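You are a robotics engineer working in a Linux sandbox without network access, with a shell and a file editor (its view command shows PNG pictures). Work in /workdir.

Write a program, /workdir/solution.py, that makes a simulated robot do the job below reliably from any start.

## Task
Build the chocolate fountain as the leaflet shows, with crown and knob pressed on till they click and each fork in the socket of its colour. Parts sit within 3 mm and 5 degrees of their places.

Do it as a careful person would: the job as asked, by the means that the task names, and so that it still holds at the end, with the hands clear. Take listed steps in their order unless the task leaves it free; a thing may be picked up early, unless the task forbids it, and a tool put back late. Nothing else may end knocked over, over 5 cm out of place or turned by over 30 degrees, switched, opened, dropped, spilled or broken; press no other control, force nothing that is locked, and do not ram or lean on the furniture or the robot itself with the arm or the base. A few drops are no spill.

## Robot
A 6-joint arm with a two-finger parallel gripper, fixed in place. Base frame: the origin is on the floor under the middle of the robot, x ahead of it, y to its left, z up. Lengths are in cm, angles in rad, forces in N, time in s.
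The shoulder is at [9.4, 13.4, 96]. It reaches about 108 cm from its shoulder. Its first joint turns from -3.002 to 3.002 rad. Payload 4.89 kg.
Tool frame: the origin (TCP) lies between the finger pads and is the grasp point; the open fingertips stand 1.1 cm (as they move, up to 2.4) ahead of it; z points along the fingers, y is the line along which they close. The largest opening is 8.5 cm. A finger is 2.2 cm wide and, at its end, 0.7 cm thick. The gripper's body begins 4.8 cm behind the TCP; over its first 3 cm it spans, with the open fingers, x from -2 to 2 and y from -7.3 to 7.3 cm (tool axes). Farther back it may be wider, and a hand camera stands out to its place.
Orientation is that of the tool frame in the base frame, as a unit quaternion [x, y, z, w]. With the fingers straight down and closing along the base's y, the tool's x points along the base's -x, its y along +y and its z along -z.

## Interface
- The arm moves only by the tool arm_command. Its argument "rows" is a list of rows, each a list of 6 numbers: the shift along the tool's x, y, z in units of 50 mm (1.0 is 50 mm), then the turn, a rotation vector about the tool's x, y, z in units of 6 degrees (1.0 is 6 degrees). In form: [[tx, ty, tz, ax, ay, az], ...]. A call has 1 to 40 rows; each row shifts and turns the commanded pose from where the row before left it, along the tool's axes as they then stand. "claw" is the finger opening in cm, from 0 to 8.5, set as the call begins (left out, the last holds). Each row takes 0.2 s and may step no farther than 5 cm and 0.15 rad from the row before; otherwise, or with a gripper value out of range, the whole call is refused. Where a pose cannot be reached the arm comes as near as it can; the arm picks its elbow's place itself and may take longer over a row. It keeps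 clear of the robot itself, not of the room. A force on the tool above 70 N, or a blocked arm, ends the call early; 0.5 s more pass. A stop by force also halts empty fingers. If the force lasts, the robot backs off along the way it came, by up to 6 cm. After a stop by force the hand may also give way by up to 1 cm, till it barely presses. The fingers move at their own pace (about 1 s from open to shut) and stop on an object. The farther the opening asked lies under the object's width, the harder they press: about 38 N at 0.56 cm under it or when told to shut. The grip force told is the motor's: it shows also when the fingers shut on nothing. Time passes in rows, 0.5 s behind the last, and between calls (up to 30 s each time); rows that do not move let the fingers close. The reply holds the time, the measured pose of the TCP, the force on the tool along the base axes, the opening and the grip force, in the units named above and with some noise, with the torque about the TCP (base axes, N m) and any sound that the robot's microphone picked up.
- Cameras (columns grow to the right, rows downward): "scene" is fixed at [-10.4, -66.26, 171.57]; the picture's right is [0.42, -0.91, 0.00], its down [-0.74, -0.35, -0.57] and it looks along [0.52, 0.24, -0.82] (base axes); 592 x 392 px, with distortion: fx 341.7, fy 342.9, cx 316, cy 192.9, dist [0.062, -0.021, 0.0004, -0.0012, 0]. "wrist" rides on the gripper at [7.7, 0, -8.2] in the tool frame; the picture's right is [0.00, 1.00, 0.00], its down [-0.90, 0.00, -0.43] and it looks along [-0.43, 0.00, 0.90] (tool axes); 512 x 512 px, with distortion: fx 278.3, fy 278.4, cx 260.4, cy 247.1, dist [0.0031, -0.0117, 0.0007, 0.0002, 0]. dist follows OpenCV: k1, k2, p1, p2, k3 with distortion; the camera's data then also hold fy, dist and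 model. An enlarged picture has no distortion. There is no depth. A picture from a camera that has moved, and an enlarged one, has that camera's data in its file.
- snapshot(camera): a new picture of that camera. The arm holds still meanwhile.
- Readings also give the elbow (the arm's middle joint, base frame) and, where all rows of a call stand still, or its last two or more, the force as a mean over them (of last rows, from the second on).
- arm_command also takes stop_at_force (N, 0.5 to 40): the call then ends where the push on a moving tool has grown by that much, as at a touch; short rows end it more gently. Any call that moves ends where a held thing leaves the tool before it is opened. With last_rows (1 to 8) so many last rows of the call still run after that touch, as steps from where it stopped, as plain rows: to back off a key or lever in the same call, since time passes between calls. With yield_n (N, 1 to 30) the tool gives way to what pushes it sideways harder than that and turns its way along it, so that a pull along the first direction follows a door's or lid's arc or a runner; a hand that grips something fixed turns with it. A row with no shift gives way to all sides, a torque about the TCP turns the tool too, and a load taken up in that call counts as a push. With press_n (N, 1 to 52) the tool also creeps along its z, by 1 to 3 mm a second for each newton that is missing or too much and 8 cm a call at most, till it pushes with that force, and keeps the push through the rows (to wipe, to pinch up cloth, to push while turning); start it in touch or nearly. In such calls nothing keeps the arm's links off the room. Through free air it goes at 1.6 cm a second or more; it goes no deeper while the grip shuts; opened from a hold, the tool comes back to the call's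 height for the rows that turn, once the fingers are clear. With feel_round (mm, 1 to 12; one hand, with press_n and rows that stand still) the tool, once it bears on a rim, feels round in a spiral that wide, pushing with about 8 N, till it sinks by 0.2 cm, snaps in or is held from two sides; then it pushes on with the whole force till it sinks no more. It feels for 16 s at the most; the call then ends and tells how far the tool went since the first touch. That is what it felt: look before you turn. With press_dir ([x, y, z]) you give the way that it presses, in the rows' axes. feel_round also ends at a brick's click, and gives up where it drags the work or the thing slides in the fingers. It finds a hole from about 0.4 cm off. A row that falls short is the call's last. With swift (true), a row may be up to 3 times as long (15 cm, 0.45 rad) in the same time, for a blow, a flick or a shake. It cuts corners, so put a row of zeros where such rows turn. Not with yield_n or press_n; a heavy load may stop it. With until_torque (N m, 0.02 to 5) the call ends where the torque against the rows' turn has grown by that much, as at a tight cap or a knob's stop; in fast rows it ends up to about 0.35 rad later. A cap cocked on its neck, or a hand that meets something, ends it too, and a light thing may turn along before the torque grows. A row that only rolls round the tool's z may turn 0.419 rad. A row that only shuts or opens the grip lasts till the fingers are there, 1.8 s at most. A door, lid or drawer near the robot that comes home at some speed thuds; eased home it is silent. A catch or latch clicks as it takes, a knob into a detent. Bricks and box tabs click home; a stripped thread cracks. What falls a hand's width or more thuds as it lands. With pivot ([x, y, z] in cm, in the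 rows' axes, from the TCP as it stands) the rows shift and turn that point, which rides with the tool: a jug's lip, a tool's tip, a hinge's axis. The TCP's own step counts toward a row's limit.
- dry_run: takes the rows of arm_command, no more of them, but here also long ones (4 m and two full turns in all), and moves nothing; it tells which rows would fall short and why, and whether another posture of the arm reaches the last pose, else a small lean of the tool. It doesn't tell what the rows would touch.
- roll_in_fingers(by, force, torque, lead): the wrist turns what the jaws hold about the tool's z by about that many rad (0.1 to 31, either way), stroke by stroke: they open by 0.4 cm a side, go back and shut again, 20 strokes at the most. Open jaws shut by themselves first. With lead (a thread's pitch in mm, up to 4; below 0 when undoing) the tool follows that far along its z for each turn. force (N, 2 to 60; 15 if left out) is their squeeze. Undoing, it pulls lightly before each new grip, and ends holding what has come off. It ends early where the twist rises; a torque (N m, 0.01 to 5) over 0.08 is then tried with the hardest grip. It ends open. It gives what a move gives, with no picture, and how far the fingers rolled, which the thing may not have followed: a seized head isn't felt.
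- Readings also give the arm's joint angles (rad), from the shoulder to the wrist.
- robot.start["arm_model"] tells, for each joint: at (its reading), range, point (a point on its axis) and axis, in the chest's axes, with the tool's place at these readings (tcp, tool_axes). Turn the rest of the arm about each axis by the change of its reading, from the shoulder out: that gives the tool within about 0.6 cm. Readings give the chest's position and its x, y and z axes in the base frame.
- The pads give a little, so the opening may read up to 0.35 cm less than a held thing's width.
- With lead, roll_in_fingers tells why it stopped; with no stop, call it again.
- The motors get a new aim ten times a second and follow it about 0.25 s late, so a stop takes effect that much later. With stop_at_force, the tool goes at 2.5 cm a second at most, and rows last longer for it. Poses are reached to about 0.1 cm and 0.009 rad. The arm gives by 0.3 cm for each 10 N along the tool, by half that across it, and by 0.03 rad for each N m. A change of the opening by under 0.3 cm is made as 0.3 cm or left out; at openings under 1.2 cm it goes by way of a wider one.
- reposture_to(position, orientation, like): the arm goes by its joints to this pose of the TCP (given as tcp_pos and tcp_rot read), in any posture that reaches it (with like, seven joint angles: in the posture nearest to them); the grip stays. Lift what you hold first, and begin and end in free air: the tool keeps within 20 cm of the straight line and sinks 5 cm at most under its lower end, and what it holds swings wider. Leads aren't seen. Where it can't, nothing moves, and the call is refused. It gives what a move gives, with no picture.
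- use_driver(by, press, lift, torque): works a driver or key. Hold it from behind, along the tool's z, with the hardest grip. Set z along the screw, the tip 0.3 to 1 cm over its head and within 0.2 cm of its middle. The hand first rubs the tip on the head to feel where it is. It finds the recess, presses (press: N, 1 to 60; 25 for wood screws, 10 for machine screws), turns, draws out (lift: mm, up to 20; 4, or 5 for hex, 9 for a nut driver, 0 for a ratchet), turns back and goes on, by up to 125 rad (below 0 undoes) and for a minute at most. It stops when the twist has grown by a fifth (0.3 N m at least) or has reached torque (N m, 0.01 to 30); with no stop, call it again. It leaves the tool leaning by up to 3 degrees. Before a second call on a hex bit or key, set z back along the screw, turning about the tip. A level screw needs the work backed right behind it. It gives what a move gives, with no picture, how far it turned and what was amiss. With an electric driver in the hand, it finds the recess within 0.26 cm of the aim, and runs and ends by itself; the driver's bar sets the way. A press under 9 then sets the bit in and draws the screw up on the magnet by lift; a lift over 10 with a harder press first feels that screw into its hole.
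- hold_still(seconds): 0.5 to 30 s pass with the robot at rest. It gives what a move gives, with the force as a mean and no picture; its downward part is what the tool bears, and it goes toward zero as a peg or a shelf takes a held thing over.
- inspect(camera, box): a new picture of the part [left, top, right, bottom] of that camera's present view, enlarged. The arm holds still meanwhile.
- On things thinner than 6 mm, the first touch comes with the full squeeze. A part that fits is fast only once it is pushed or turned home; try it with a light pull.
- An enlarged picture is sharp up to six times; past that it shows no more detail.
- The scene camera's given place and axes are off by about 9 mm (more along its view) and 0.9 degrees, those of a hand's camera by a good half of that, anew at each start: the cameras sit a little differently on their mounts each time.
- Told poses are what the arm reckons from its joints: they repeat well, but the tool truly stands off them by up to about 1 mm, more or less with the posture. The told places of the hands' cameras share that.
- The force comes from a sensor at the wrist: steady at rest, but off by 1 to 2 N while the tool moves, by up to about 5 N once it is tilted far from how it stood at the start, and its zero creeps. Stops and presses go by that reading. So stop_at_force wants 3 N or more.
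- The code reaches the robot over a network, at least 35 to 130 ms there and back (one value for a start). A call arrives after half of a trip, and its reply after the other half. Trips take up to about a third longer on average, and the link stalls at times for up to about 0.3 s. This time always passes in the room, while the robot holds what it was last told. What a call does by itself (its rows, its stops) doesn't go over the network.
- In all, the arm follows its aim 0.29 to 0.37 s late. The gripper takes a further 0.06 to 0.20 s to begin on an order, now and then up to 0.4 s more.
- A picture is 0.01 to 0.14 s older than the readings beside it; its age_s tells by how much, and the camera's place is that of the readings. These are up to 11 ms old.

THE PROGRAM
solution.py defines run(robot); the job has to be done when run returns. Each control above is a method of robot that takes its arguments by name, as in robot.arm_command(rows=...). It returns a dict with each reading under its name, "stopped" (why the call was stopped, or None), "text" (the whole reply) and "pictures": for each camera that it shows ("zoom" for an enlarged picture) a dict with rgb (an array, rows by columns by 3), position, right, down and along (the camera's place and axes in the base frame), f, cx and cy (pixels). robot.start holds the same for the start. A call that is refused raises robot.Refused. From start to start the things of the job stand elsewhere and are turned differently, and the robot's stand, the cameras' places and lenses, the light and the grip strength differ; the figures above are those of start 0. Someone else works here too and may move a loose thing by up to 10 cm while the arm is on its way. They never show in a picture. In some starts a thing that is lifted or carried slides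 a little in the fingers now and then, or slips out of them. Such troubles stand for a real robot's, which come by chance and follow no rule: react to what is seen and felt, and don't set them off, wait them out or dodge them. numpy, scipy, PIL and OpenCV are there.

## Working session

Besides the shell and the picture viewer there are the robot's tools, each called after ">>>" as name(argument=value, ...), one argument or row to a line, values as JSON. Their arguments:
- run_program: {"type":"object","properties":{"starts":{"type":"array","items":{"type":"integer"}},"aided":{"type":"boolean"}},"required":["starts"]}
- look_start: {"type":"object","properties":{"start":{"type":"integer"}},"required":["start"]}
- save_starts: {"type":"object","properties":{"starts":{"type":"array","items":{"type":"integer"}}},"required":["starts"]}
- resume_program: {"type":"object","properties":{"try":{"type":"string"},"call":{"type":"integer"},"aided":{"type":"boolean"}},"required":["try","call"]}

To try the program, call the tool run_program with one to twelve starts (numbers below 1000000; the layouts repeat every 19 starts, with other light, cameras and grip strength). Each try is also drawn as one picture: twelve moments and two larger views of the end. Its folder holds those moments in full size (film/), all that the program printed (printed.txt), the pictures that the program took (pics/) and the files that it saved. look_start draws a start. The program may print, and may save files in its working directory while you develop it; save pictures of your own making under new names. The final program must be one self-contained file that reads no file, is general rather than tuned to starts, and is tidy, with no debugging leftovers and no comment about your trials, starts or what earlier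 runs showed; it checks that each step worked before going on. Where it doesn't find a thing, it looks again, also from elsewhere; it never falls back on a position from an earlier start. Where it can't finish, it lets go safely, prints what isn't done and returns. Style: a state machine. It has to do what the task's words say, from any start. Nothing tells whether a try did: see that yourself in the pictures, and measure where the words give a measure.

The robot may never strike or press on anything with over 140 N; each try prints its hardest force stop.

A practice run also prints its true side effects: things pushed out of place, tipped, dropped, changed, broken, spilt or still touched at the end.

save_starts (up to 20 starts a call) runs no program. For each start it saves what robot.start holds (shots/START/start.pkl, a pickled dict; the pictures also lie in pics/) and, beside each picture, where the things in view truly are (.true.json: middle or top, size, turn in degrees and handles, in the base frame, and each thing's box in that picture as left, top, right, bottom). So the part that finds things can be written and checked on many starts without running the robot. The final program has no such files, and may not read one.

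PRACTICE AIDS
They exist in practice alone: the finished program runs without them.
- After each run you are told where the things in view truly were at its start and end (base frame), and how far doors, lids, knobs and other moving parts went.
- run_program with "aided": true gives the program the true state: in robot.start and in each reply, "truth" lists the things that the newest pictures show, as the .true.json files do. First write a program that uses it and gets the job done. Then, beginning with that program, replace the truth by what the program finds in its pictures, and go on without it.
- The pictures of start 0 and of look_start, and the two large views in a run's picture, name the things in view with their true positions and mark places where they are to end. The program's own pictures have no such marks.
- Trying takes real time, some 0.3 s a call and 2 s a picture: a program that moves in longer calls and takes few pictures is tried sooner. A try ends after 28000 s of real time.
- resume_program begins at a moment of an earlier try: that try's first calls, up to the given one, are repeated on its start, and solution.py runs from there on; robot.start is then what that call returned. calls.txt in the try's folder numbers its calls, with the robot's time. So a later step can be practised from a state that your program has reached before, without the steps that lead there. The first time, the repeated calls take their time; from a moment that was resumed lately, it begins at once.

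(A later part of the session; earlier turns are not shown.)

View /tmp/t.png

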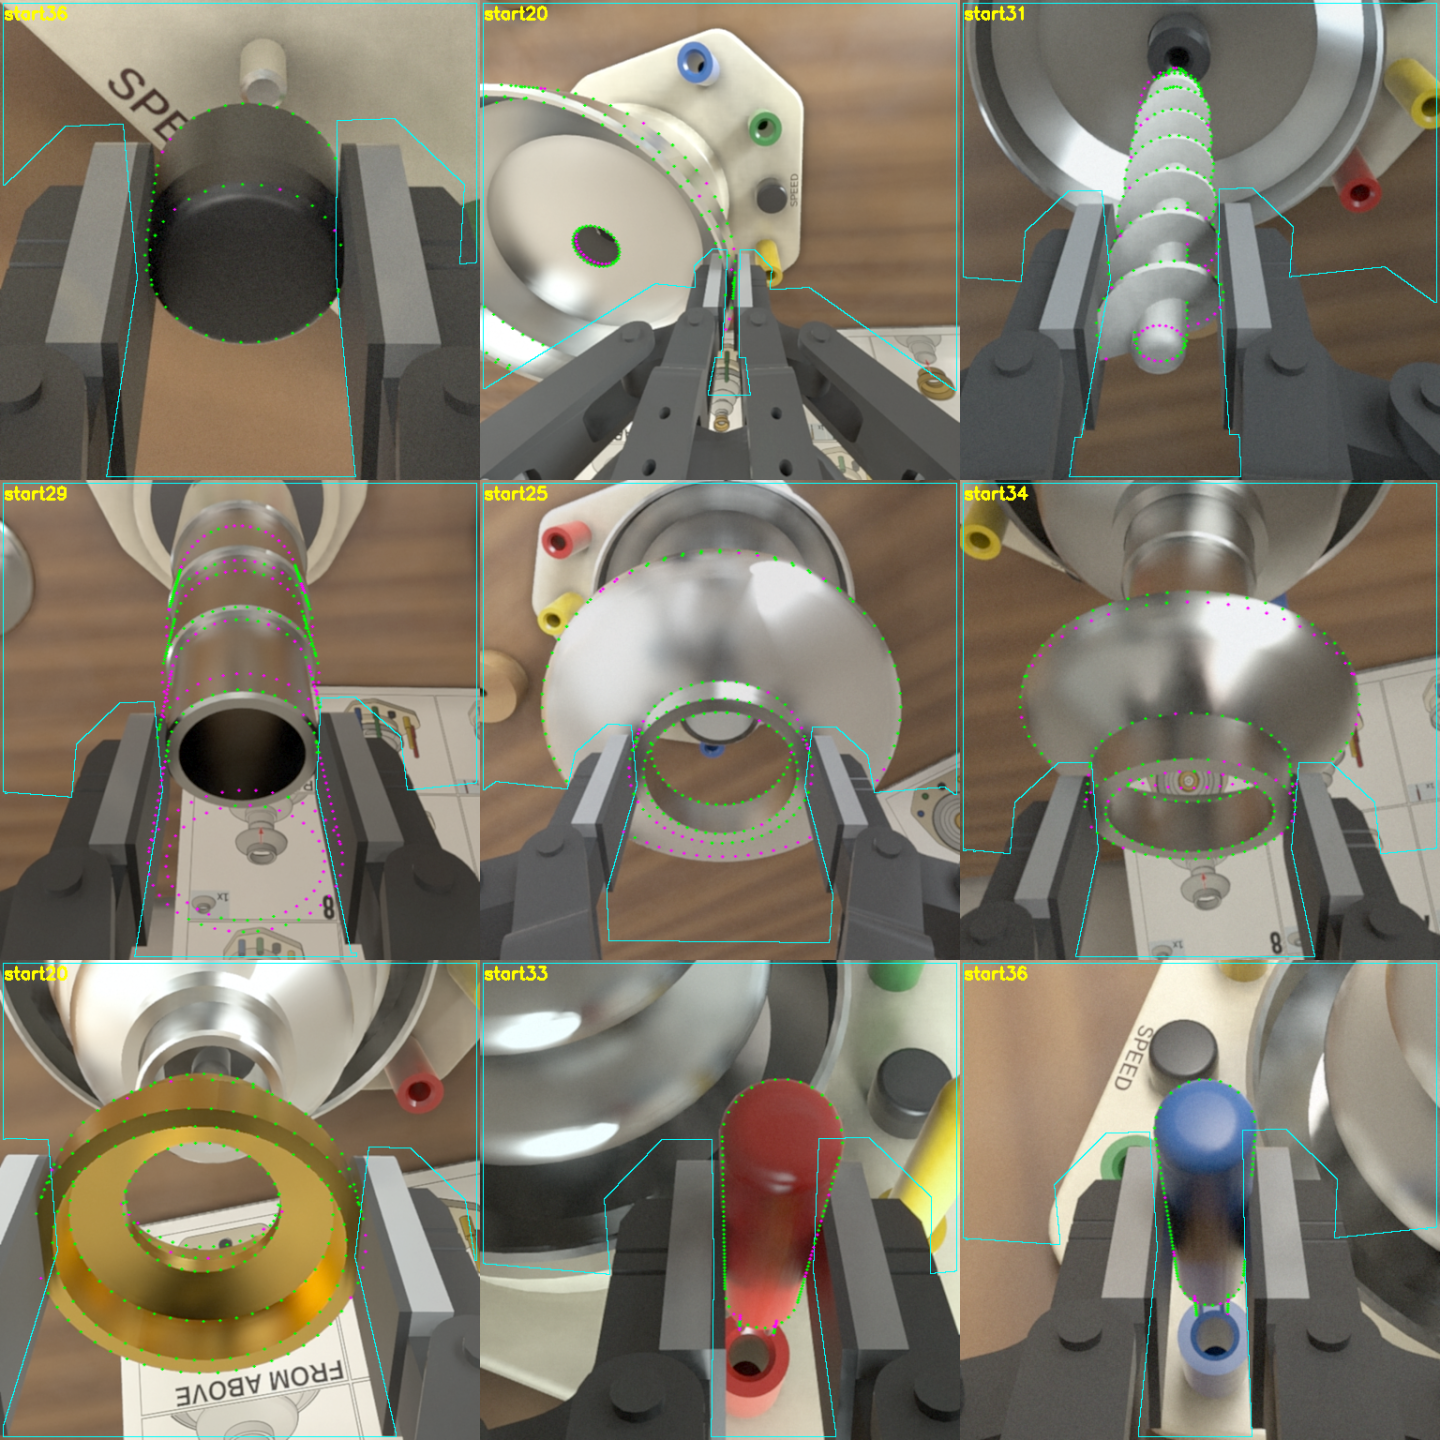

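```bash
cd /workdir; ls -la . src work old; wc -l src/*.py work/*.py
```

```text
.:
total 72
drwxr-xr-x 10 agent agent  4096 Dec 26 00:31 .
drwxr-xr-x 22 root  root   4096 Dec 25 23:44 ..
drwxr-xr-x  2 agent agent  4096 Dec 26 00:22 __pycache__
drwxr-xr-x  2 agent agent  4096 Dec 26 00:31 old
drwxr-xr-x  2 agent agent  4096 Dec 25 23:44 pics
drwxr-xr-x 34 agent agent  4096 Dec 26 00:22 runs
drwxr-xr-x 21 agent agent  4096 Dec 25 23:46 shots
-rw-r--r--  1 agent agent 25885 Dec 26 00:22 solution.py
drwxr-xr-x  2 agent agent  4096 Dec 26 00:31 src
drwxr-xr-x  3 agent agent  4096 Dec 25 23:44 start0
drwxr-xr-x  2 agent agent  4096 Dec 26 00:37 work

old:
total 44
drwxr-xr-x  2 agent agent  4096 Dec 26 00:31 .
drwxr-xr-x 10 agent agent  4096 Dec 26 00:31 ..
-rw-r--r--  1 agent agent  2015 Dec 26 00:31 a_head.py
-rw-r--r--  1 agent agent  7590 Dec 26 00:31 aided.py
-rw-r--r--  1 agent agent  4218 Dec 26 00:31 b_parts.py
-rw-r--r--  1 agent agent 10831 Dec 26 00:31 c_arm.py
-rw-r--r--  1 agent agent  1231 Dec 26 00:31 dbg.py

src:
total 64
drwxr-xr-x  2 agent agent  4096 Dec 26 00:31 .
drwxr-xr-x 10 agent agent  4096 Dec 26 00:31 ..
-rw-r--r--  1 agent agent  2052 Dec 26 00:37 a_head.py
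-rw-r--r--  1 agent agent  7590 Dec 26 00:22 aided.py
-rw-r--r--  1 agent agent  4218 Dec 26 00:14 b_parts.py
-rw-r--r--  1 agent agent  5330 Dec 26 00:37 b_shapes.py
-rw-r--r--  1 agent agent 10831 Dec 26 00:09 c_arm.py
-rw-r--r--  1 agent agent 10030 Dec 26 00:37 d_vision.py
-rw-r--r--  1 agent agent  1231 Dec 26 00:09 dbg.py

work:
total 19420
drwxr-xr-x  2 agent agent    4096 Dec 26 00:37 .
drwxr-xr-x 10 agent agent    4096 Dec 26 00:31 ..
-rw-r--r--  1 agent agent   13151 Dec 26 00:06 _t.py
-rw-r--r--  1 agent agent    5389 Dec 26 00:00 aid1.py
-rw-r--r--  1 agent agent    1418 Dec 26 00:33 cal.py
-rw-r--r--  1 agent agent    2231 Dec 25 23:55 cal0.py
-rw-r--r--  1 agent agent    1164 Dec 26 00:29 data.py
-rw-r--r--  1 agent agent     897 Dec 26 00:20 exp1.py
-rw-r--r--  1 agent agent    2481 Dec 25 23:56 geo.py
-rw-r--r--  1 agent agent    1002 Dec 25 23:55 geo1.py
-rw-r--r--  1 agent agent    3252 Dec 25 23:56 geo2.py
-rw-r--r--  1 agent agent    1860 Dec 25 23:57 geo3.py
-rw-r--r--  1 agent agent     176 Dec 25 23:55 he1.npy
-rw-r--r--  1 agent agent     176 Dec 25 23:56 he2.npy
-rw-r--r--  1 agent agent    2286 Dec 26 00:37 held.py
-rw-r--r--  1 agent agent     988 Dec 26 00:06 ikcheck.py
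-rw-r--r--  1 agent agent    1932 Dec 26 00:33 lab.py
-rw-r--r--  1 agent agent 4443718 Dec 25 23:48 leaflet.png
-rw-r--r--  1 agent agent    2671 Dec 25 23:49 lib0.py
-rw-r--r--  1 agent agent    1480 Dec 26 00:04 map.py
-rw-r--r--  1 agent agent    1474 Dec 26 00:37 models.py
-rw-r--r--  1 agent agent     716 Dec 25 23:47 mont.py
-rw-r--r--  1 agent agent 3211618 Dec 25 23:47 mont0.png
-rw-r--r--  1 agent agent  347274 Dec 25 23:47 mont18.png
-rw-r--r--  1 agent agent 3214790 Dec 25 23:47 mont9.png
-rw-r--r--  1 agent agent     843 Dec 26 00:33 mount.py
-rw-r--r--  1 agent agent    1300 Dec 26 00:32 parts.py
-rw-r--r--  1 agent agent     751 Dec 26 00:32 parts2.py
-rw-r--r--  1 agent agent    2159 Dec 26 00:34 prof.py
-rw-r--r--  1 agent agent 2883282 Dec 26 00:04 t1.png
-rw-r--r--  1 agent agent 2840878 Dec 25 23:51 t2.png
-rw-r--r--  1 agent agent 2813649 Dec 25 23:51 t3.png
-rw-r--r--  1 agent agent     581 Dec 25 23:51 tile.py
   82 src/a_head.py
   97 src/aided.py
   85 src/b_parts.py
  107 src/b_shapes.py
  217 src/c_arm.py
  192 src/d_vision.py
   25 src/dbg.py
  299 work/_t.py
   81 work/aid1.py
   18 work/cal.py
   39 work/cal0.py
   20 work/data.py
   16 work/exp1.py
   40 work/geo.py
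   15 work/geo1.py
   59 work/geo2.py
   22 work/geo3.py
   30 work/held.py
   13 work/ikcheck.py
   31 work/lab.py
   52 work/lib0.py
   19 work/map.py
   14 work/models.py
   15 work/mont.py
   11 work/mount.py
   21 work/parts.py
   10 work/parts2.py
   31 work/prof.py
   11 work/tile.py
 1672 total
```

```bash
cd /workdir; cat src/a_head.py src/b_parts.py src/b_shapes.py
```

```text
"""Builds the chocolate fountain in the order of its leaflet.

Lengths are in cm and angles in rad. A pose is a 4 x 4 matrix in the robot's base frame.
A part's frame has its origin in the middle of its foot and z along its axis.
"""
import math
from dataclasses import dataclass, field

import cv2
import numpy as np
from scipy.ndimage import maximum_filter
from scipy.spatial import ConvexHull
from scipy.spatial.transform import Rotation

TABLE = 74.0
UP = np.array([0.0, 0.0, 1.0])


class Trouble(Exception):
    """A step did not work."""


# ---------------------------------------------------------------- poses

def pose(position=(0, 0, 0), rotation=np.eye(3)):
    matrix = np.eye(4)
    matrix[:3, :3], matrix[:3, 3] = rotation, position
    return matrix


def turn(vector):
    return Rotation.from_rotvec(vector).as_matrix()


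def upright(position, yaw=0.0):
    return pose(position, turn(UP * yaw))


def shifted(matrix, offset):
    return pose(matrix[:3, 3] + offset, matrix[:3, :3])


def inverse(matrix):
    return pose(-matrix[:3, :3].T @ matrix[:3, 3], matrix[:3, :3].T)


def apply(matrix, points):
    return np.asarray(points) @ matrix[:3, :3].T + matrix[:3, 3]


def unit(vectors):
    return vectors / np.maximum(np.linalg.norm(vectors, axis=-1, keepdims=True), 1e-9)


def level(heading):
    return np.array([math.cos(heading), math.sin(heading), 0.0])


def bearing(vector):
    return math.atan2(vector[1], vector[0])


def wrap(angle):
    return (angle + math.pi) % math.tau - math.pi


def slant(matrix):
    """The angle between a frame's z and the vertical."""
    return math.acos(np.clip(matrix[2, 2], -1, 1))


FINGERS_DOWN = np.diag([-1.0, 1.0, -1.0])


def attitude(heading, tilt=0.0, lean=0.0):
    """The tool's rotation: its camera looks towards heading, and its fingers swing that way by tilt."""
    return Rotation.from_euler("ZYX", [heading, -tilt, lean]).as_matrix() @ FINGERS_DOWN


def attitude_of(matrix):
    return Rotation.from_matrix(matrix[:3, :3] @ FINGERS_DOWN).as_euler("ZYX") * [1, -1, 1]


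# ---------------------------------------------------------------- the parts

@dataclass
class Part:
    """A turned part. Heights are those in its own frame, except seat."""
    name: str
    steps: list              # its bulk: (radius, bottom, top)
    width: float             # between the fingers
    grip: float              # height of the fingertips when it is taken upright
    seat: float              # height of its foot over the table in the finished fountain
    entry: float             # how far over its seat it begins to slide on
    spot: tuple = (0.0, 0.0)  # its axis in the base's frame
    grip_radius: float = 0.0  # for a part that is taken by its wall
    clicks: bool = False

    @property
    def height(self):
        return self.steps[-1][2]

    def balls(self):
        balls = []
        for radius, bottom, top in self.steps:
            size = min(radius, (top - bottom) / 2)
            around = np.linspace(0, math.tau, 10, endpoint=False) if radius > 1.3 * size else [0.0]
            for z in np.linspace(bottom + size, top - size, math.ceil((top - bottom) / size) - 1):
                balls += [(*((radius - size) * level(a))[:2], z, size) for a in around]
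        return np.array(balls) if len(balls) else np.zeros((0, 4))

    def drums(self, at):
        if slant(at) < 0.15:
            return [(*at[:2, 3], radius, at[2, 3] + top) for radius, _, top in self.steps]
        return [(x, y, radius, z + radius) for x, y, z, radius in carry_balls(at[None], self.balls())[0]]

    def seat_on(self, base):
        return upright(apply(base, [*self.spot, self.seat]))


SOCKETS = {"blue": (6.4, 8.8), "green": (10.0, 5.2), "yellow": (10.0, -5.2), "red": (6.4, -8.8)}
PIN = (10.6, 0.0)

KNOB = Part("speed knob", [(1.2, 0, 1.8)], 2.4, 0.5, 2.0, 1.0, spot=PIN, clicks=True)
BASIN = Part("fountain basin", [(8.0, 0, 3.4)], 0.4, 2.0, 4.5, 2.5, grip_radius=7.82)
AUGER = Part("auger", [(1.1, 0, 12.8)], 2.2, 9.4, 5.2, 1.8)
COLUMN = Part("fountain column", [(2.35, 0, 4.6), (2.1, 4.6, 7.8), (1.85, 7.8, 10.9), (1.6, 10.9, 14.2)], 3.2, 11.3, 4.8, 13.2)
LARGE = Part("large tier", [(5.9, 0, 1.5), (2.6, 1.5, 2.5)], 5.2, 1.65, 8.55, 9.2)
MEDIUM = Part("medium tier", [(4.8, 0, 1.5), (2.35, 1.5, 2.5)], 4.7, 1.65, 11.75, 6.0)
SMALL = Part("small tier", [(3.7, 0, 1.5), (2.1, 1.5, 2.5)], 4.2, 1.65, 14.75, 3.0)
CROWN = Part("fountain crown", [(2.6, 0, 2.2)], 5.2, 1.0, 18.2, 0.8, clicks=True)
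FORKS = [Part(f"{colour} dipping fork", [(0.4, 0, 3.5), (0.65, 3.5, 10.6)], 1.3, 7.05, 2.4, 3.5, spot=spot)
         for colour, spot in SOCKETS.items()]
ORDER = [KNOB, BASIN, AUGER, COLUMN, LARGE, MEDIUM, SMALL, CROWN, *FORKS]


def base_drums(base):
    drums = [((2.7, 0), 11.0, 2.0), ((0, 0), 7.0, 4.5), ((0, 0), 1.25, 7.0), (PIN, 0.3, 3.0)]
    drums += [(spot, 0.95, 6.0) for spot in SOCKETS.values()]
    return [(*apply(base, [*spot, 0])[:2], radius, TABLE + top) for spot, radius, top in drums]


HEADINGS = np.linspace(0, math.tau, 36, endpoint=False)


def upright_grasps(part, at, tilt):
    """Tool poses all round a standing part. A tilted pad grips with its lower corner."""
    contact = np.array([0.85 * min(1.0, tilt / 0.35), -part.grip_radius, tip_reach(part.width)])
    rotations = [attitude(heading, tilt) for heading in HEADINGS]
    upright_at = pose(at[:3, 3], Rotation.align_vectors(at[:3, 2], UP)[0].as_matrix())
    return [upright_at @ pose(UP * part.grip - rotation @ contact, rotation) for rotation in rotations]


def lying_grasp(part, at, tilt, along):
    """The tool pose across a lying part, its fingers tilted towards the part's foot."""
    middle = apply(at, UP * along)
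    heading = bearing(-at[:3, 2])
    depth = min(1.0, middle[2] - TABLE - 0.2)
    back, ahead = min(depth * math.tan(tilt), 1.0), min(depth / max(math.tan(tilt), 1e-3), 2.2 / math.cos(tilt))
    corner = middle - UP * depth - level(heading) * (ahead - back) / 2
    rotation = attitude(heading, tilt)
    return pose(corner - rotation @ [PAD_HALF_WIDTH, 0, tip_reach(part.width)], rotation)


def fitting_poses(seat, held):
    """Tool poses all round that put a part, held like this, on its seat."""
    return [seat @ upright((0, 0, 0), yaw) @ inverse(held) for yaw in HEADINGS]

# ---------------------------------------------------------------- shapes

class Turned:
    """A turned body. Its section lists (radius, height), outwards along the foot and back over the top."""

    CELL = 0.04

    def __init__(self, *section, spot=(0.0, 0.0), rings=True):
        self.section, self.spot, self.rings = np.array(section, float), np.array([*spot, 0.0]), rings
        self.normals = unit((np.roll(self.section, -1, 0) - self.section)[:, ::-1] * [1, -1])
        self.radius, self.height = self.section.max(0)
        self.middle, self.size = self.spot + UP * self.height / 2, math.hypot(self.radius, self.height / 2)
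        self.solid = np.zeros((int(self.height / self.CELL) + 4, int(self.radius / self.CELL) + 4), np.uint8)
        cv2.fillPoly(self.solid, [np.round(self.section / self.CELL).astype(np.int32) + [0, 1]], 1)
        self.solid = cv2.erode(self.solid, np.ones((5, 5)))

    def contains(self, points):
        points = points - self.spot
        row = np.clip(points[..., 2] / self.CELL + 1.5, 0, self.solid.shape[0] - 1)
        column = np.minimum(np.hypot(points[..., 0], points[..., 1]) / self.CELL + 0.5, self.solid.shape[1] - 1)
        return self.solid[row.astype(int), column.astype(int)] > 0

    def edges(self, eye):
        """Points and directions of its creases and of its contour as seen from the eye."""
        eye, pieces = eye - self.spot, []
        for k, (radius, z) in enumerate(self.section):
            if radius == 0:
                continue
            out = circle(1, 0, int(min(72, 20 + 12 * radius)))
            ring = out * radius + UP * z
            normals = self.normals[[k - 1, k]]
            before, after = (((out * n[0] + UP * n[1]) * (eye - ring)).sum(1) > 0 for n in normals)
            shown = (before | after) if normals[0] @ normals[1] < 0.75 else (before != after)
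            pieces.append((ring[shown & self.rings], np.cross(UP, out)[shown & self.rings]))
            next_radius, next_z = self.section[(k + 1) % len(self.section)]
            across, upward = normals[1]
            if across > 0 and next_z - z > 0.3:
                cosine = (radius - upward * (eye[2] - z) / across) / max(math.hypot(eye[0], eye[1]), 1e-6)
                for sign in (-1, 1) if abs(cosine) < 1 else ():
                    side = level(bearing(eye) + sign * math.acos(cosine))
                    pieces.append(line(side * radius + UP * z, side * next_radius + UP * next_z))
        points, directions = map(np.vstack, zip(*pieces))
        return points + self.spot, directions


class Screw:
    """A screw's flight round the z axis."""

    def __init__(self, radius, bottom, height, pitch):
        self.radius, self.bottom, self.height, self.pitch = radius, bottom, height, pitch
        self.middle, self.size = UP * height / 2, math.hypot(radius, height / 2)

    def contains(self, points):
        x, y, z = np.moveaxis(points, -1, 0)
        under_flight = ((self.height - z) / self.pitch + np.arctan2(y, x) / math.tau) % 1
        return (np.hypot(x, y) < self.radius - 0.1) & (under_flight < 0.15) & (z > self.bottom) & (z < self.height)

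    def edges(self, eye):
        z = np.arange(self.height, self.bottom, -self.pitch / 30)
        angles = (z - self.height) / self.pitch * math.tau
        points = np.stack([self.radius * np.cos(angles), self.radius * np.sin(angles), z], 1)
        return points, unit(np.gradient(points, axis=0))


class Block:
    """A convex body with these corners."""

    def __init__(self, corners):
        self.corners, self.faces = corners, ConvexHull(corners).equations
        self.middle = corners.mean(0)
        self.size = np.linalg.norm(corners - self.middle, axis=1).max()

    def contains(self, points):
        return (points @ self.faces[:, :3].T + self.faces[:, 3] < 0).all(-1)


def circle(radius, z, count):
    angles = np.linspace(0, math.tau, count, endpoint=False)
    return np.stack([radius * np.cos(angles), radius * np.sin(angles), np.full(count, float(z))], 1)


def line(start, end, spacing=0.2):
    count = math.ceil(np.linalg.norm(end - start) / spacing)
    return start + np.outer((np.arange(count) + 0.5) / count, end - start), np.tile(unit(end - start), (count, 1))


def hidden(points, eye, bodies):
    """Which of the points lie behind one of the bodies, given as (shapes, pose)."""
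    result = np.zeros(len(points), bool)
    for shapes, at in bodies:
        starts = apply(inverse(at), points)
        ways = unit(eye - points) @ at[:3, :3]
        for shape in shapes:
            size, offset = shape.size, shape.middle - starts
            nearest = (offset * ways).sum(1)
            rays = np.flatnonzero(~result & ((offset ** 2).sum(1) - nearest ** 2 < size ** 2) & (nearest > -size))
            lengths = np.maximum(nearest[rays, None] + np.arange(-size, size, 0.12), 0)
            result[rays] = shape.contains(starts[rays, None] + lengths[..., None] * ways[rays, None]).any(1)
    return result


def outline(shapes, at, eye, others=()):
    """Points and directions of the edges that an eye sees on the shapes, in their own frame."""
    points, directions = map(np.vstack, zip(*(shape.edges(apply(inverse(at), eye)) for shape in shapes)))
    seen = ~hidden(apply(at, points), eye, [(shapes, at), *others])
    return points[seen], directions[seen]
```

```bash
cd /workdir; cat src/c_arm.py src/dbg.py
```

```text
# ---------------------------------------------------------------- the arm

SHOULDER = np.array([6.0, 0.0, 96.0])
UPPER_ARM, FOREARM, SIDE_STEP, WRIST_STEP, TOOL_LENGTH = 42.5, 39.2, 13.4, 10.0, 24.2
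JOINT_LOW = np.array([-2.9, -1.6, 0.25, -1.1, 0.3, -2.98])
JOINT_HIGH = np.array([2.9, 1.9, 2.7, 4.7, 2.85, 2.98])
OPEN = 8.5
PAD_HALF_WIDTH = 1.1


def azimuth(position):
    return bearing(position - SHOULDER)


def tip_reach(opening):
    """How far the fingertips stand ahead of the TCP."""
    return math.sqrt(5.7 ** 2 - (opening / 2 - 0.6) ** 2) - 3.23


def hand_balls(opening):
    """The hand as balls (x, y, z, radius) in the tool frame."""
    tip, half = tip_reach(opening), opening / 2
    balls = [(0, 0, -9.7, 3.8), (0, 0, -13, 3.9), (0, 0, -17, 3.9), (0, 0, -21, 4.5), (0, 0, -24.2, 5.2),
             (0, 0, -27, 4.6), (0, 0, -6.9, 2.1), (8.3, 0, -9.4, 2.3), (5, 0, -10.6, 1.2), (-4.0, 0, -8.4, 2.4)]
    for side in (-1, 1):
        balls += [(x, side * (half + 0.38), tip - back, 0.4) for x in (-0.7, 0.7) for back in (0.4, 1.2, 2.0)]
        balls += [(0, side * (half + 0.9), tip - 3.0, 1.1), (0, side * (half + 1.3), tip - 4.4, 1.4),
                  (0, side * (half / 2 + 2.9), tip / 2 - 4.9, 1.5), (0, side * (4.2 + half / 3), -6.0, 1.6),
                  (0, side * 2.2, -6.9, 2.1)]
    return np.array(balls, float)


def solve_arm(tools):
    """For a stack of tool poses: the room left to the joints' ends (below 0: out of reach), the last
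    joint's angle, and the arm's links as balls."""
    z_axis = tools[:, :3, 2]
    wrist = tools[:, :3, 3] - TOOL_LENGTH * z_axis - SHOULDER
    spread = np.maximum(np.hypot(wrist[:, 0], wrist[:, 1]), SIDE_STEP + 0.1)
    pan = np.arctan2(wrist[:, 1], wrist[:, 0]) - np.arcsin(SIDE_STEP / spread)
    out = np.stack([np.cos(pan), np.sin(pan), 0 * pan], 1)
    side = np.cross(UP, out)
    step = unit(np.cross(z_axis, side))
    bend = wrist - WRIST_STEP * step - SIDE_STEP * side
    far, high = (bend * out).sum(1), bend[:, 2]
    cosine = (far ** 2 + high ** 2 - UPPER_ARM ** 2 - FOREARM ** 2) / (2 * UPPER_ARM * FOREARM)
    elbow = np.arccos(np.clip(cosine, -1, 1))
    lift = np.arctan2(far, high) - np.arctan2(FOREARM * np.sin(elbow), UPPER_ARM + FOREARM * np.cos(elbow))
    pitch = lift + elbow + np.arctan2(step[:, 2], (step * out).sum(1))
    swing = np.arccos(np.clip((z_axis * side).sum(1), -1, 1))
    roll = np.arctan2((step * tools[:, :3, 1]).sum(1), -(step * tools[:, :3, 0]).sum(1))
    joints = np.stack([pan, lift, elbow, pitch, swing, roll], 1)
    room = np.minimum(joints - JOINT_LOW, JOINT_HIGH - joints).min(1) - np.maximum(cosine - 1, 0)
    elbow_at = UPPER_ARM * (np.sin(lift)[:, None] * out + np.cos(lift)[:, None] * UP)
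    centres = [bend + offset * side for offset in (-2.5, 3, 8, 13.4)] + [wrist - 5 * step, wrist - 13 * step]
    centres += [bend + share * (elbow_at - bend) for share in (0.17, 0.34, 0.5, 0.7)]
    radii = np.broadcast_to(np.array([5.2] * 4 + [4.6] * 6)[:, None], (len(tools), 10, 1))
    return room, roll, np.concatenate([np.stack(centres, 1) + SHOULDER, radii], 2)


def carry_balls(tools, balls):
    centres = np.einsum("nij,kj->nki", tools[:, :3, :3], balls[:, :3]) + tools[:, None, :3, 3]
    return np.concatenate([centres, np.broadcast_to(balls[:, 3:], (len(tools), len(balls), 1))], 2)


def between(start, goal, stride, long_way=False):
    """Poses along the straight line to the goal, with heading, tilt and lean changing evenly."""
    first, change = attitude_of(start), wrap(attitude_of(goal) - attitude_of(start))
    if long_way:
        change[0] -= math.copysign(math.tau, change[0])
    way = goal[:3, 3] - start[:3, 3]
    count = max(1, math.ceil(max(np.linalg.norm(way) / stride, np.abs(change).sum() / 0.14)))
    return [pose(start[:3, 3] + way * k / count, attitude(*(first + change * k / count)))
            for k in range(1, count + 1)]


class Room:
    """What the arm has to keep clear of: the table, upright drums (x, y, radius, top) and slabs."""

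    STAND = (SHOULDER[0], SHOULDER[1], 17.0, 104.0)

    def __init__(self, drums, slabs):
        self.drums, self.slabs = np.array([self.STAND, *drums], float), slabs

    def gaps(self, balls):
        """The gap between each ball and whatever is nearest to it."""
        centres, drums = balls[..., :3], self.drums
        aside = np.hypot(centres[..., :1] - drums[:, 0], centres[..., 1:2] - drums[:, 1]) - drums[:, 2]
        above = centres[..., 2:] - drums[:, 3]
        gap = np.hypot(np.maximum(aside, 0), np.maximum(above, 0)) + np.minimum(np.maximum(aside, above), 0)
        gap = gap.min(-1)
        for frame, half_size in self.slabs:
            beyond = np.abs(apply(inverse(frame), centres)) - half_size
            gap = np.minimum(gap, np.linalg.norm(np.maximum(beyond, 0), axis=-1))
        # The fingers work right down to the table, so small balls may come nearer to it.
        over_table = centres[..., 2] - TABLE + np.where(balls[..., 3] < 0.5, 2.0, 0.0)
        return np.minimum(gap, over_table) - balls[..., 3]

    def arm_gaps(self, tools, opening, load=None):
        """For each tool pose the gaps of all of the arm's balls; far below 0 where the arm can't take it."""
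        tools = np.asarray(tools)
        room, _, links = solve_arm(tools)
        balls = hand_balls(opening) if load is None else np.vstack([hand_balls(opening), load])
        gaps = np.hstack([self.gaps(links) - 1.0, self.gaps(carry_balls(tools, balls))])
        return np.where(room[:, None] > 0, gaps, -50)

    def clearance(self, tools, opening, load=None):
        return self.arm_gaps(tools, opening, load).min(1)

    def crowding(self, tools, opening, rise):
        """A cost for working at each pose and that much above it; infinite where the arm would touch something."""
        tools = np.asarray(tools)
        cost = 0.5 * np.abs(solve_arm(tools)[1])
        for height in (0, rise / 2, rise):
            gaps = self.arm_gaps([shifted(tool, UP * height) for tool in tools], opening)
            cost += np.where(gaps.min(1) > 0.1, (np.maximum(3 - gaps, 0) ** 3).sum(1) / 4, np.inf)
        return cost + 10 * np.maximum(0.3 - solve_arm(tools)[0], 0)

    def route(self, start, goal, opening, load=None):
        """The lowest way up, across and down that keeps well clear of everything."""
        best, best_gap = None, 0.2
        wanted = min(2.5, self.clearance([start, goal], opening, load).min() - 0.1)
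        for rise in (0, 3, 6, 10, 15, 21, 28):
            for draw_in in (0, 6, 14):
                corners = [start]
                for end in (start, goal):
                    corner = shifted(end, -draw_in * level(azimuth(end[:3, 3])))
                    corner[2, 3] = max(start[2, 3], goal[2, 3]) + rise
                    corners.append(corner)
                corners.append(goal)
                for long_way in (False, True):
                    path = [step for leg in range(3)
                            for step in between(corners[leg], corners[leg + 1], 3.0, long_way and leg == 1)]
                    if np.abs(np.diff(solve_arm(np.array([start, *path]))[1])).max() > 1:
                        continue
                    gaps = self.clearance(path, opening, load)
                    ends = np.minimum(*(np.linalg.norm(np.array(path)[:, :3, 3] - end[:3, 3], axis=1)
                                        for end in (start, goal)))
                    if (gaps >= np.minimum(2.5, wanted + 0.25 * ends)).all():
                        return path
                    if gaps.min() > best_gap:
                        best, best_gap = path, gaps.min()
        if best is None:
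            raise Trouble("there is no clear way for the arm")
        return best


class Arm:
    """Moves the tool. The robot's rows count from the commanded pose, so that pose is tracked here."""

    def __init__(self, robot):
        self.robot = robot
        self.sounds = []
        self.read(robot.start)
        self.aim = self.tool.copy()
        self.opening = self.width

    def read(self, reply):
        self.tool = pose(reply["tcp_pos"], Rotation.from_quat(reply["tcp_rot"]).as_matrix())
        self.width, self.force = reply["width"], np.array(reply["wrist_force"])
        self.stopped = reply["stopped"]
        self.sounds += [sound.strip() for sound in (reply.get("heard") or "").split(",") if sound]

    def rows_to(self, path):
        steps = [inverse(a) @ b for a, b in zip([self.aim, *path], path)]
        return [[*(step[:3, 3] / 5).tolist(),
                 *(Rotation.from_matrix(step[:3, :3]).as_rotvec() / math.radians(6)).tolist()] for step in steps]

    def follow(self, path, **options):
        """Runs through the poses; returns whether the arm got to the last one unhindered."""
        for first in range(0, len(path), 40):
            piece = path[first:first + 40]
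            self.read(self.robot.arm_command(rows=self.rows_to(piece), **options))
            self.aim = piece[-1].copy()
            if self.stopped:
                self.aim[:3, 3] = self.tool[:3, 3]
                self.trust_readings()
                return False
        return True

    def trust_readings(self):
        """In free air the commanded pose lies within the motors' rounding of the measured one."""
        offset = np.clip(self.aim[:3, 3] - self.tool[:3, 3], -0.06, 0.06)
        twist = Rotation.from_matrix(self.aim[:3, :3] @ self.tool[:3, :3].T).as_rotvec()
        self.aim = pose(self.tool[:3, 3] + offset, turn(np.clip(twist, -0.006, 0.006)) @ self.tool[:3, :3])

    def travel(self, path):
        """A move through free air."""
        arrived = self.follow([*path, path[-1]])
        self.trust_readings()
        if not arrived:
            raise Trouble(f"the arm was stopped on its way ({self.stopped})")

    def move(self, goal, stride=3.0):
        self.travel(between(self.aim, goal, stride))

    def settle(self, goal, stride=2.0):
        """Moves to the goal and takes out what is left of the error."""
        for _ in range(3):
            self.move(goal, stride)
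            if np.abs(self.tool[:3, 3] - goal[:3, 3]).max() < 0.08:
                return
        if np.linalg.norm(self.tool[:3, 3] - goal[:3, 3]) > 0.3:
            raise Trouble("the arm does not reach its aim")

    def feel(self, goal, force, stride=0.5):
        """Moves towards the goal till it meets that force; returns whether it met it."""
        return not self.follow(between(self.aim, goal, stride), stop_at_force=force)

    def set_fingers(self, opening):
        self.opening = min(opening, OPEN)
        self.follow([self.aim] * 2, claw=float(self.opening))

    def reaches(self, path):
        """Asks the robot itself whether it can run through these poses."""
        reply = self.robot.dry_run(rows=self.rows_to(path))
        return reply

# ---------------------------------------------------------------- development only
import pickle as _pickle, time as _time, traceback as _tb
class _Spy:
    def __init__(s,robot):
        s._r=robot; s.start=robot.start; s.Refused=robot.Refused; s.log=[]; s.n=0; s.truth={t['name']:t for t in robot.start.get('truth',[])}; s.t=0; s.tag=''
    def __getattr__(s,name):
        def call(**k):
            rep=getattr(s._r,name)(**k); s.n+=1
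            s.truth.update({t['name']:t for t in rep.get('truth',[])}); s.t=rep.get('t',s.t)
            s.log.append(dict(n=s.n,call=name,tag=s.tag,args={a:b for a,b in k.items() if a!='rows'},rows=len(k.get('rows',[])),**{a:b for a,b in rep.items() if a not in('pictures',)}))
            return rep
        return call
_file=open('log.txt','w',buffering=1)
def note(*a):
    print(f'[{_spy.n} {_spy.t:.0f}s]',*[np.round(x,2).tolist() if isinstance(x,np.ndarray) else round(float(x),3) if isinstance(x,float) else x for x in a],file=_file)
_run=run
def run(robot):
    global _spy
    _spy=_Spy(robot)
    try: _run(_spy)
    except BaseException:
        _tb.print_exc(file=_file); raise
    finally:
        _pickle.dump(_spy.log,open('log.pkl','wb')); note('cpu',_time.process_time())
```

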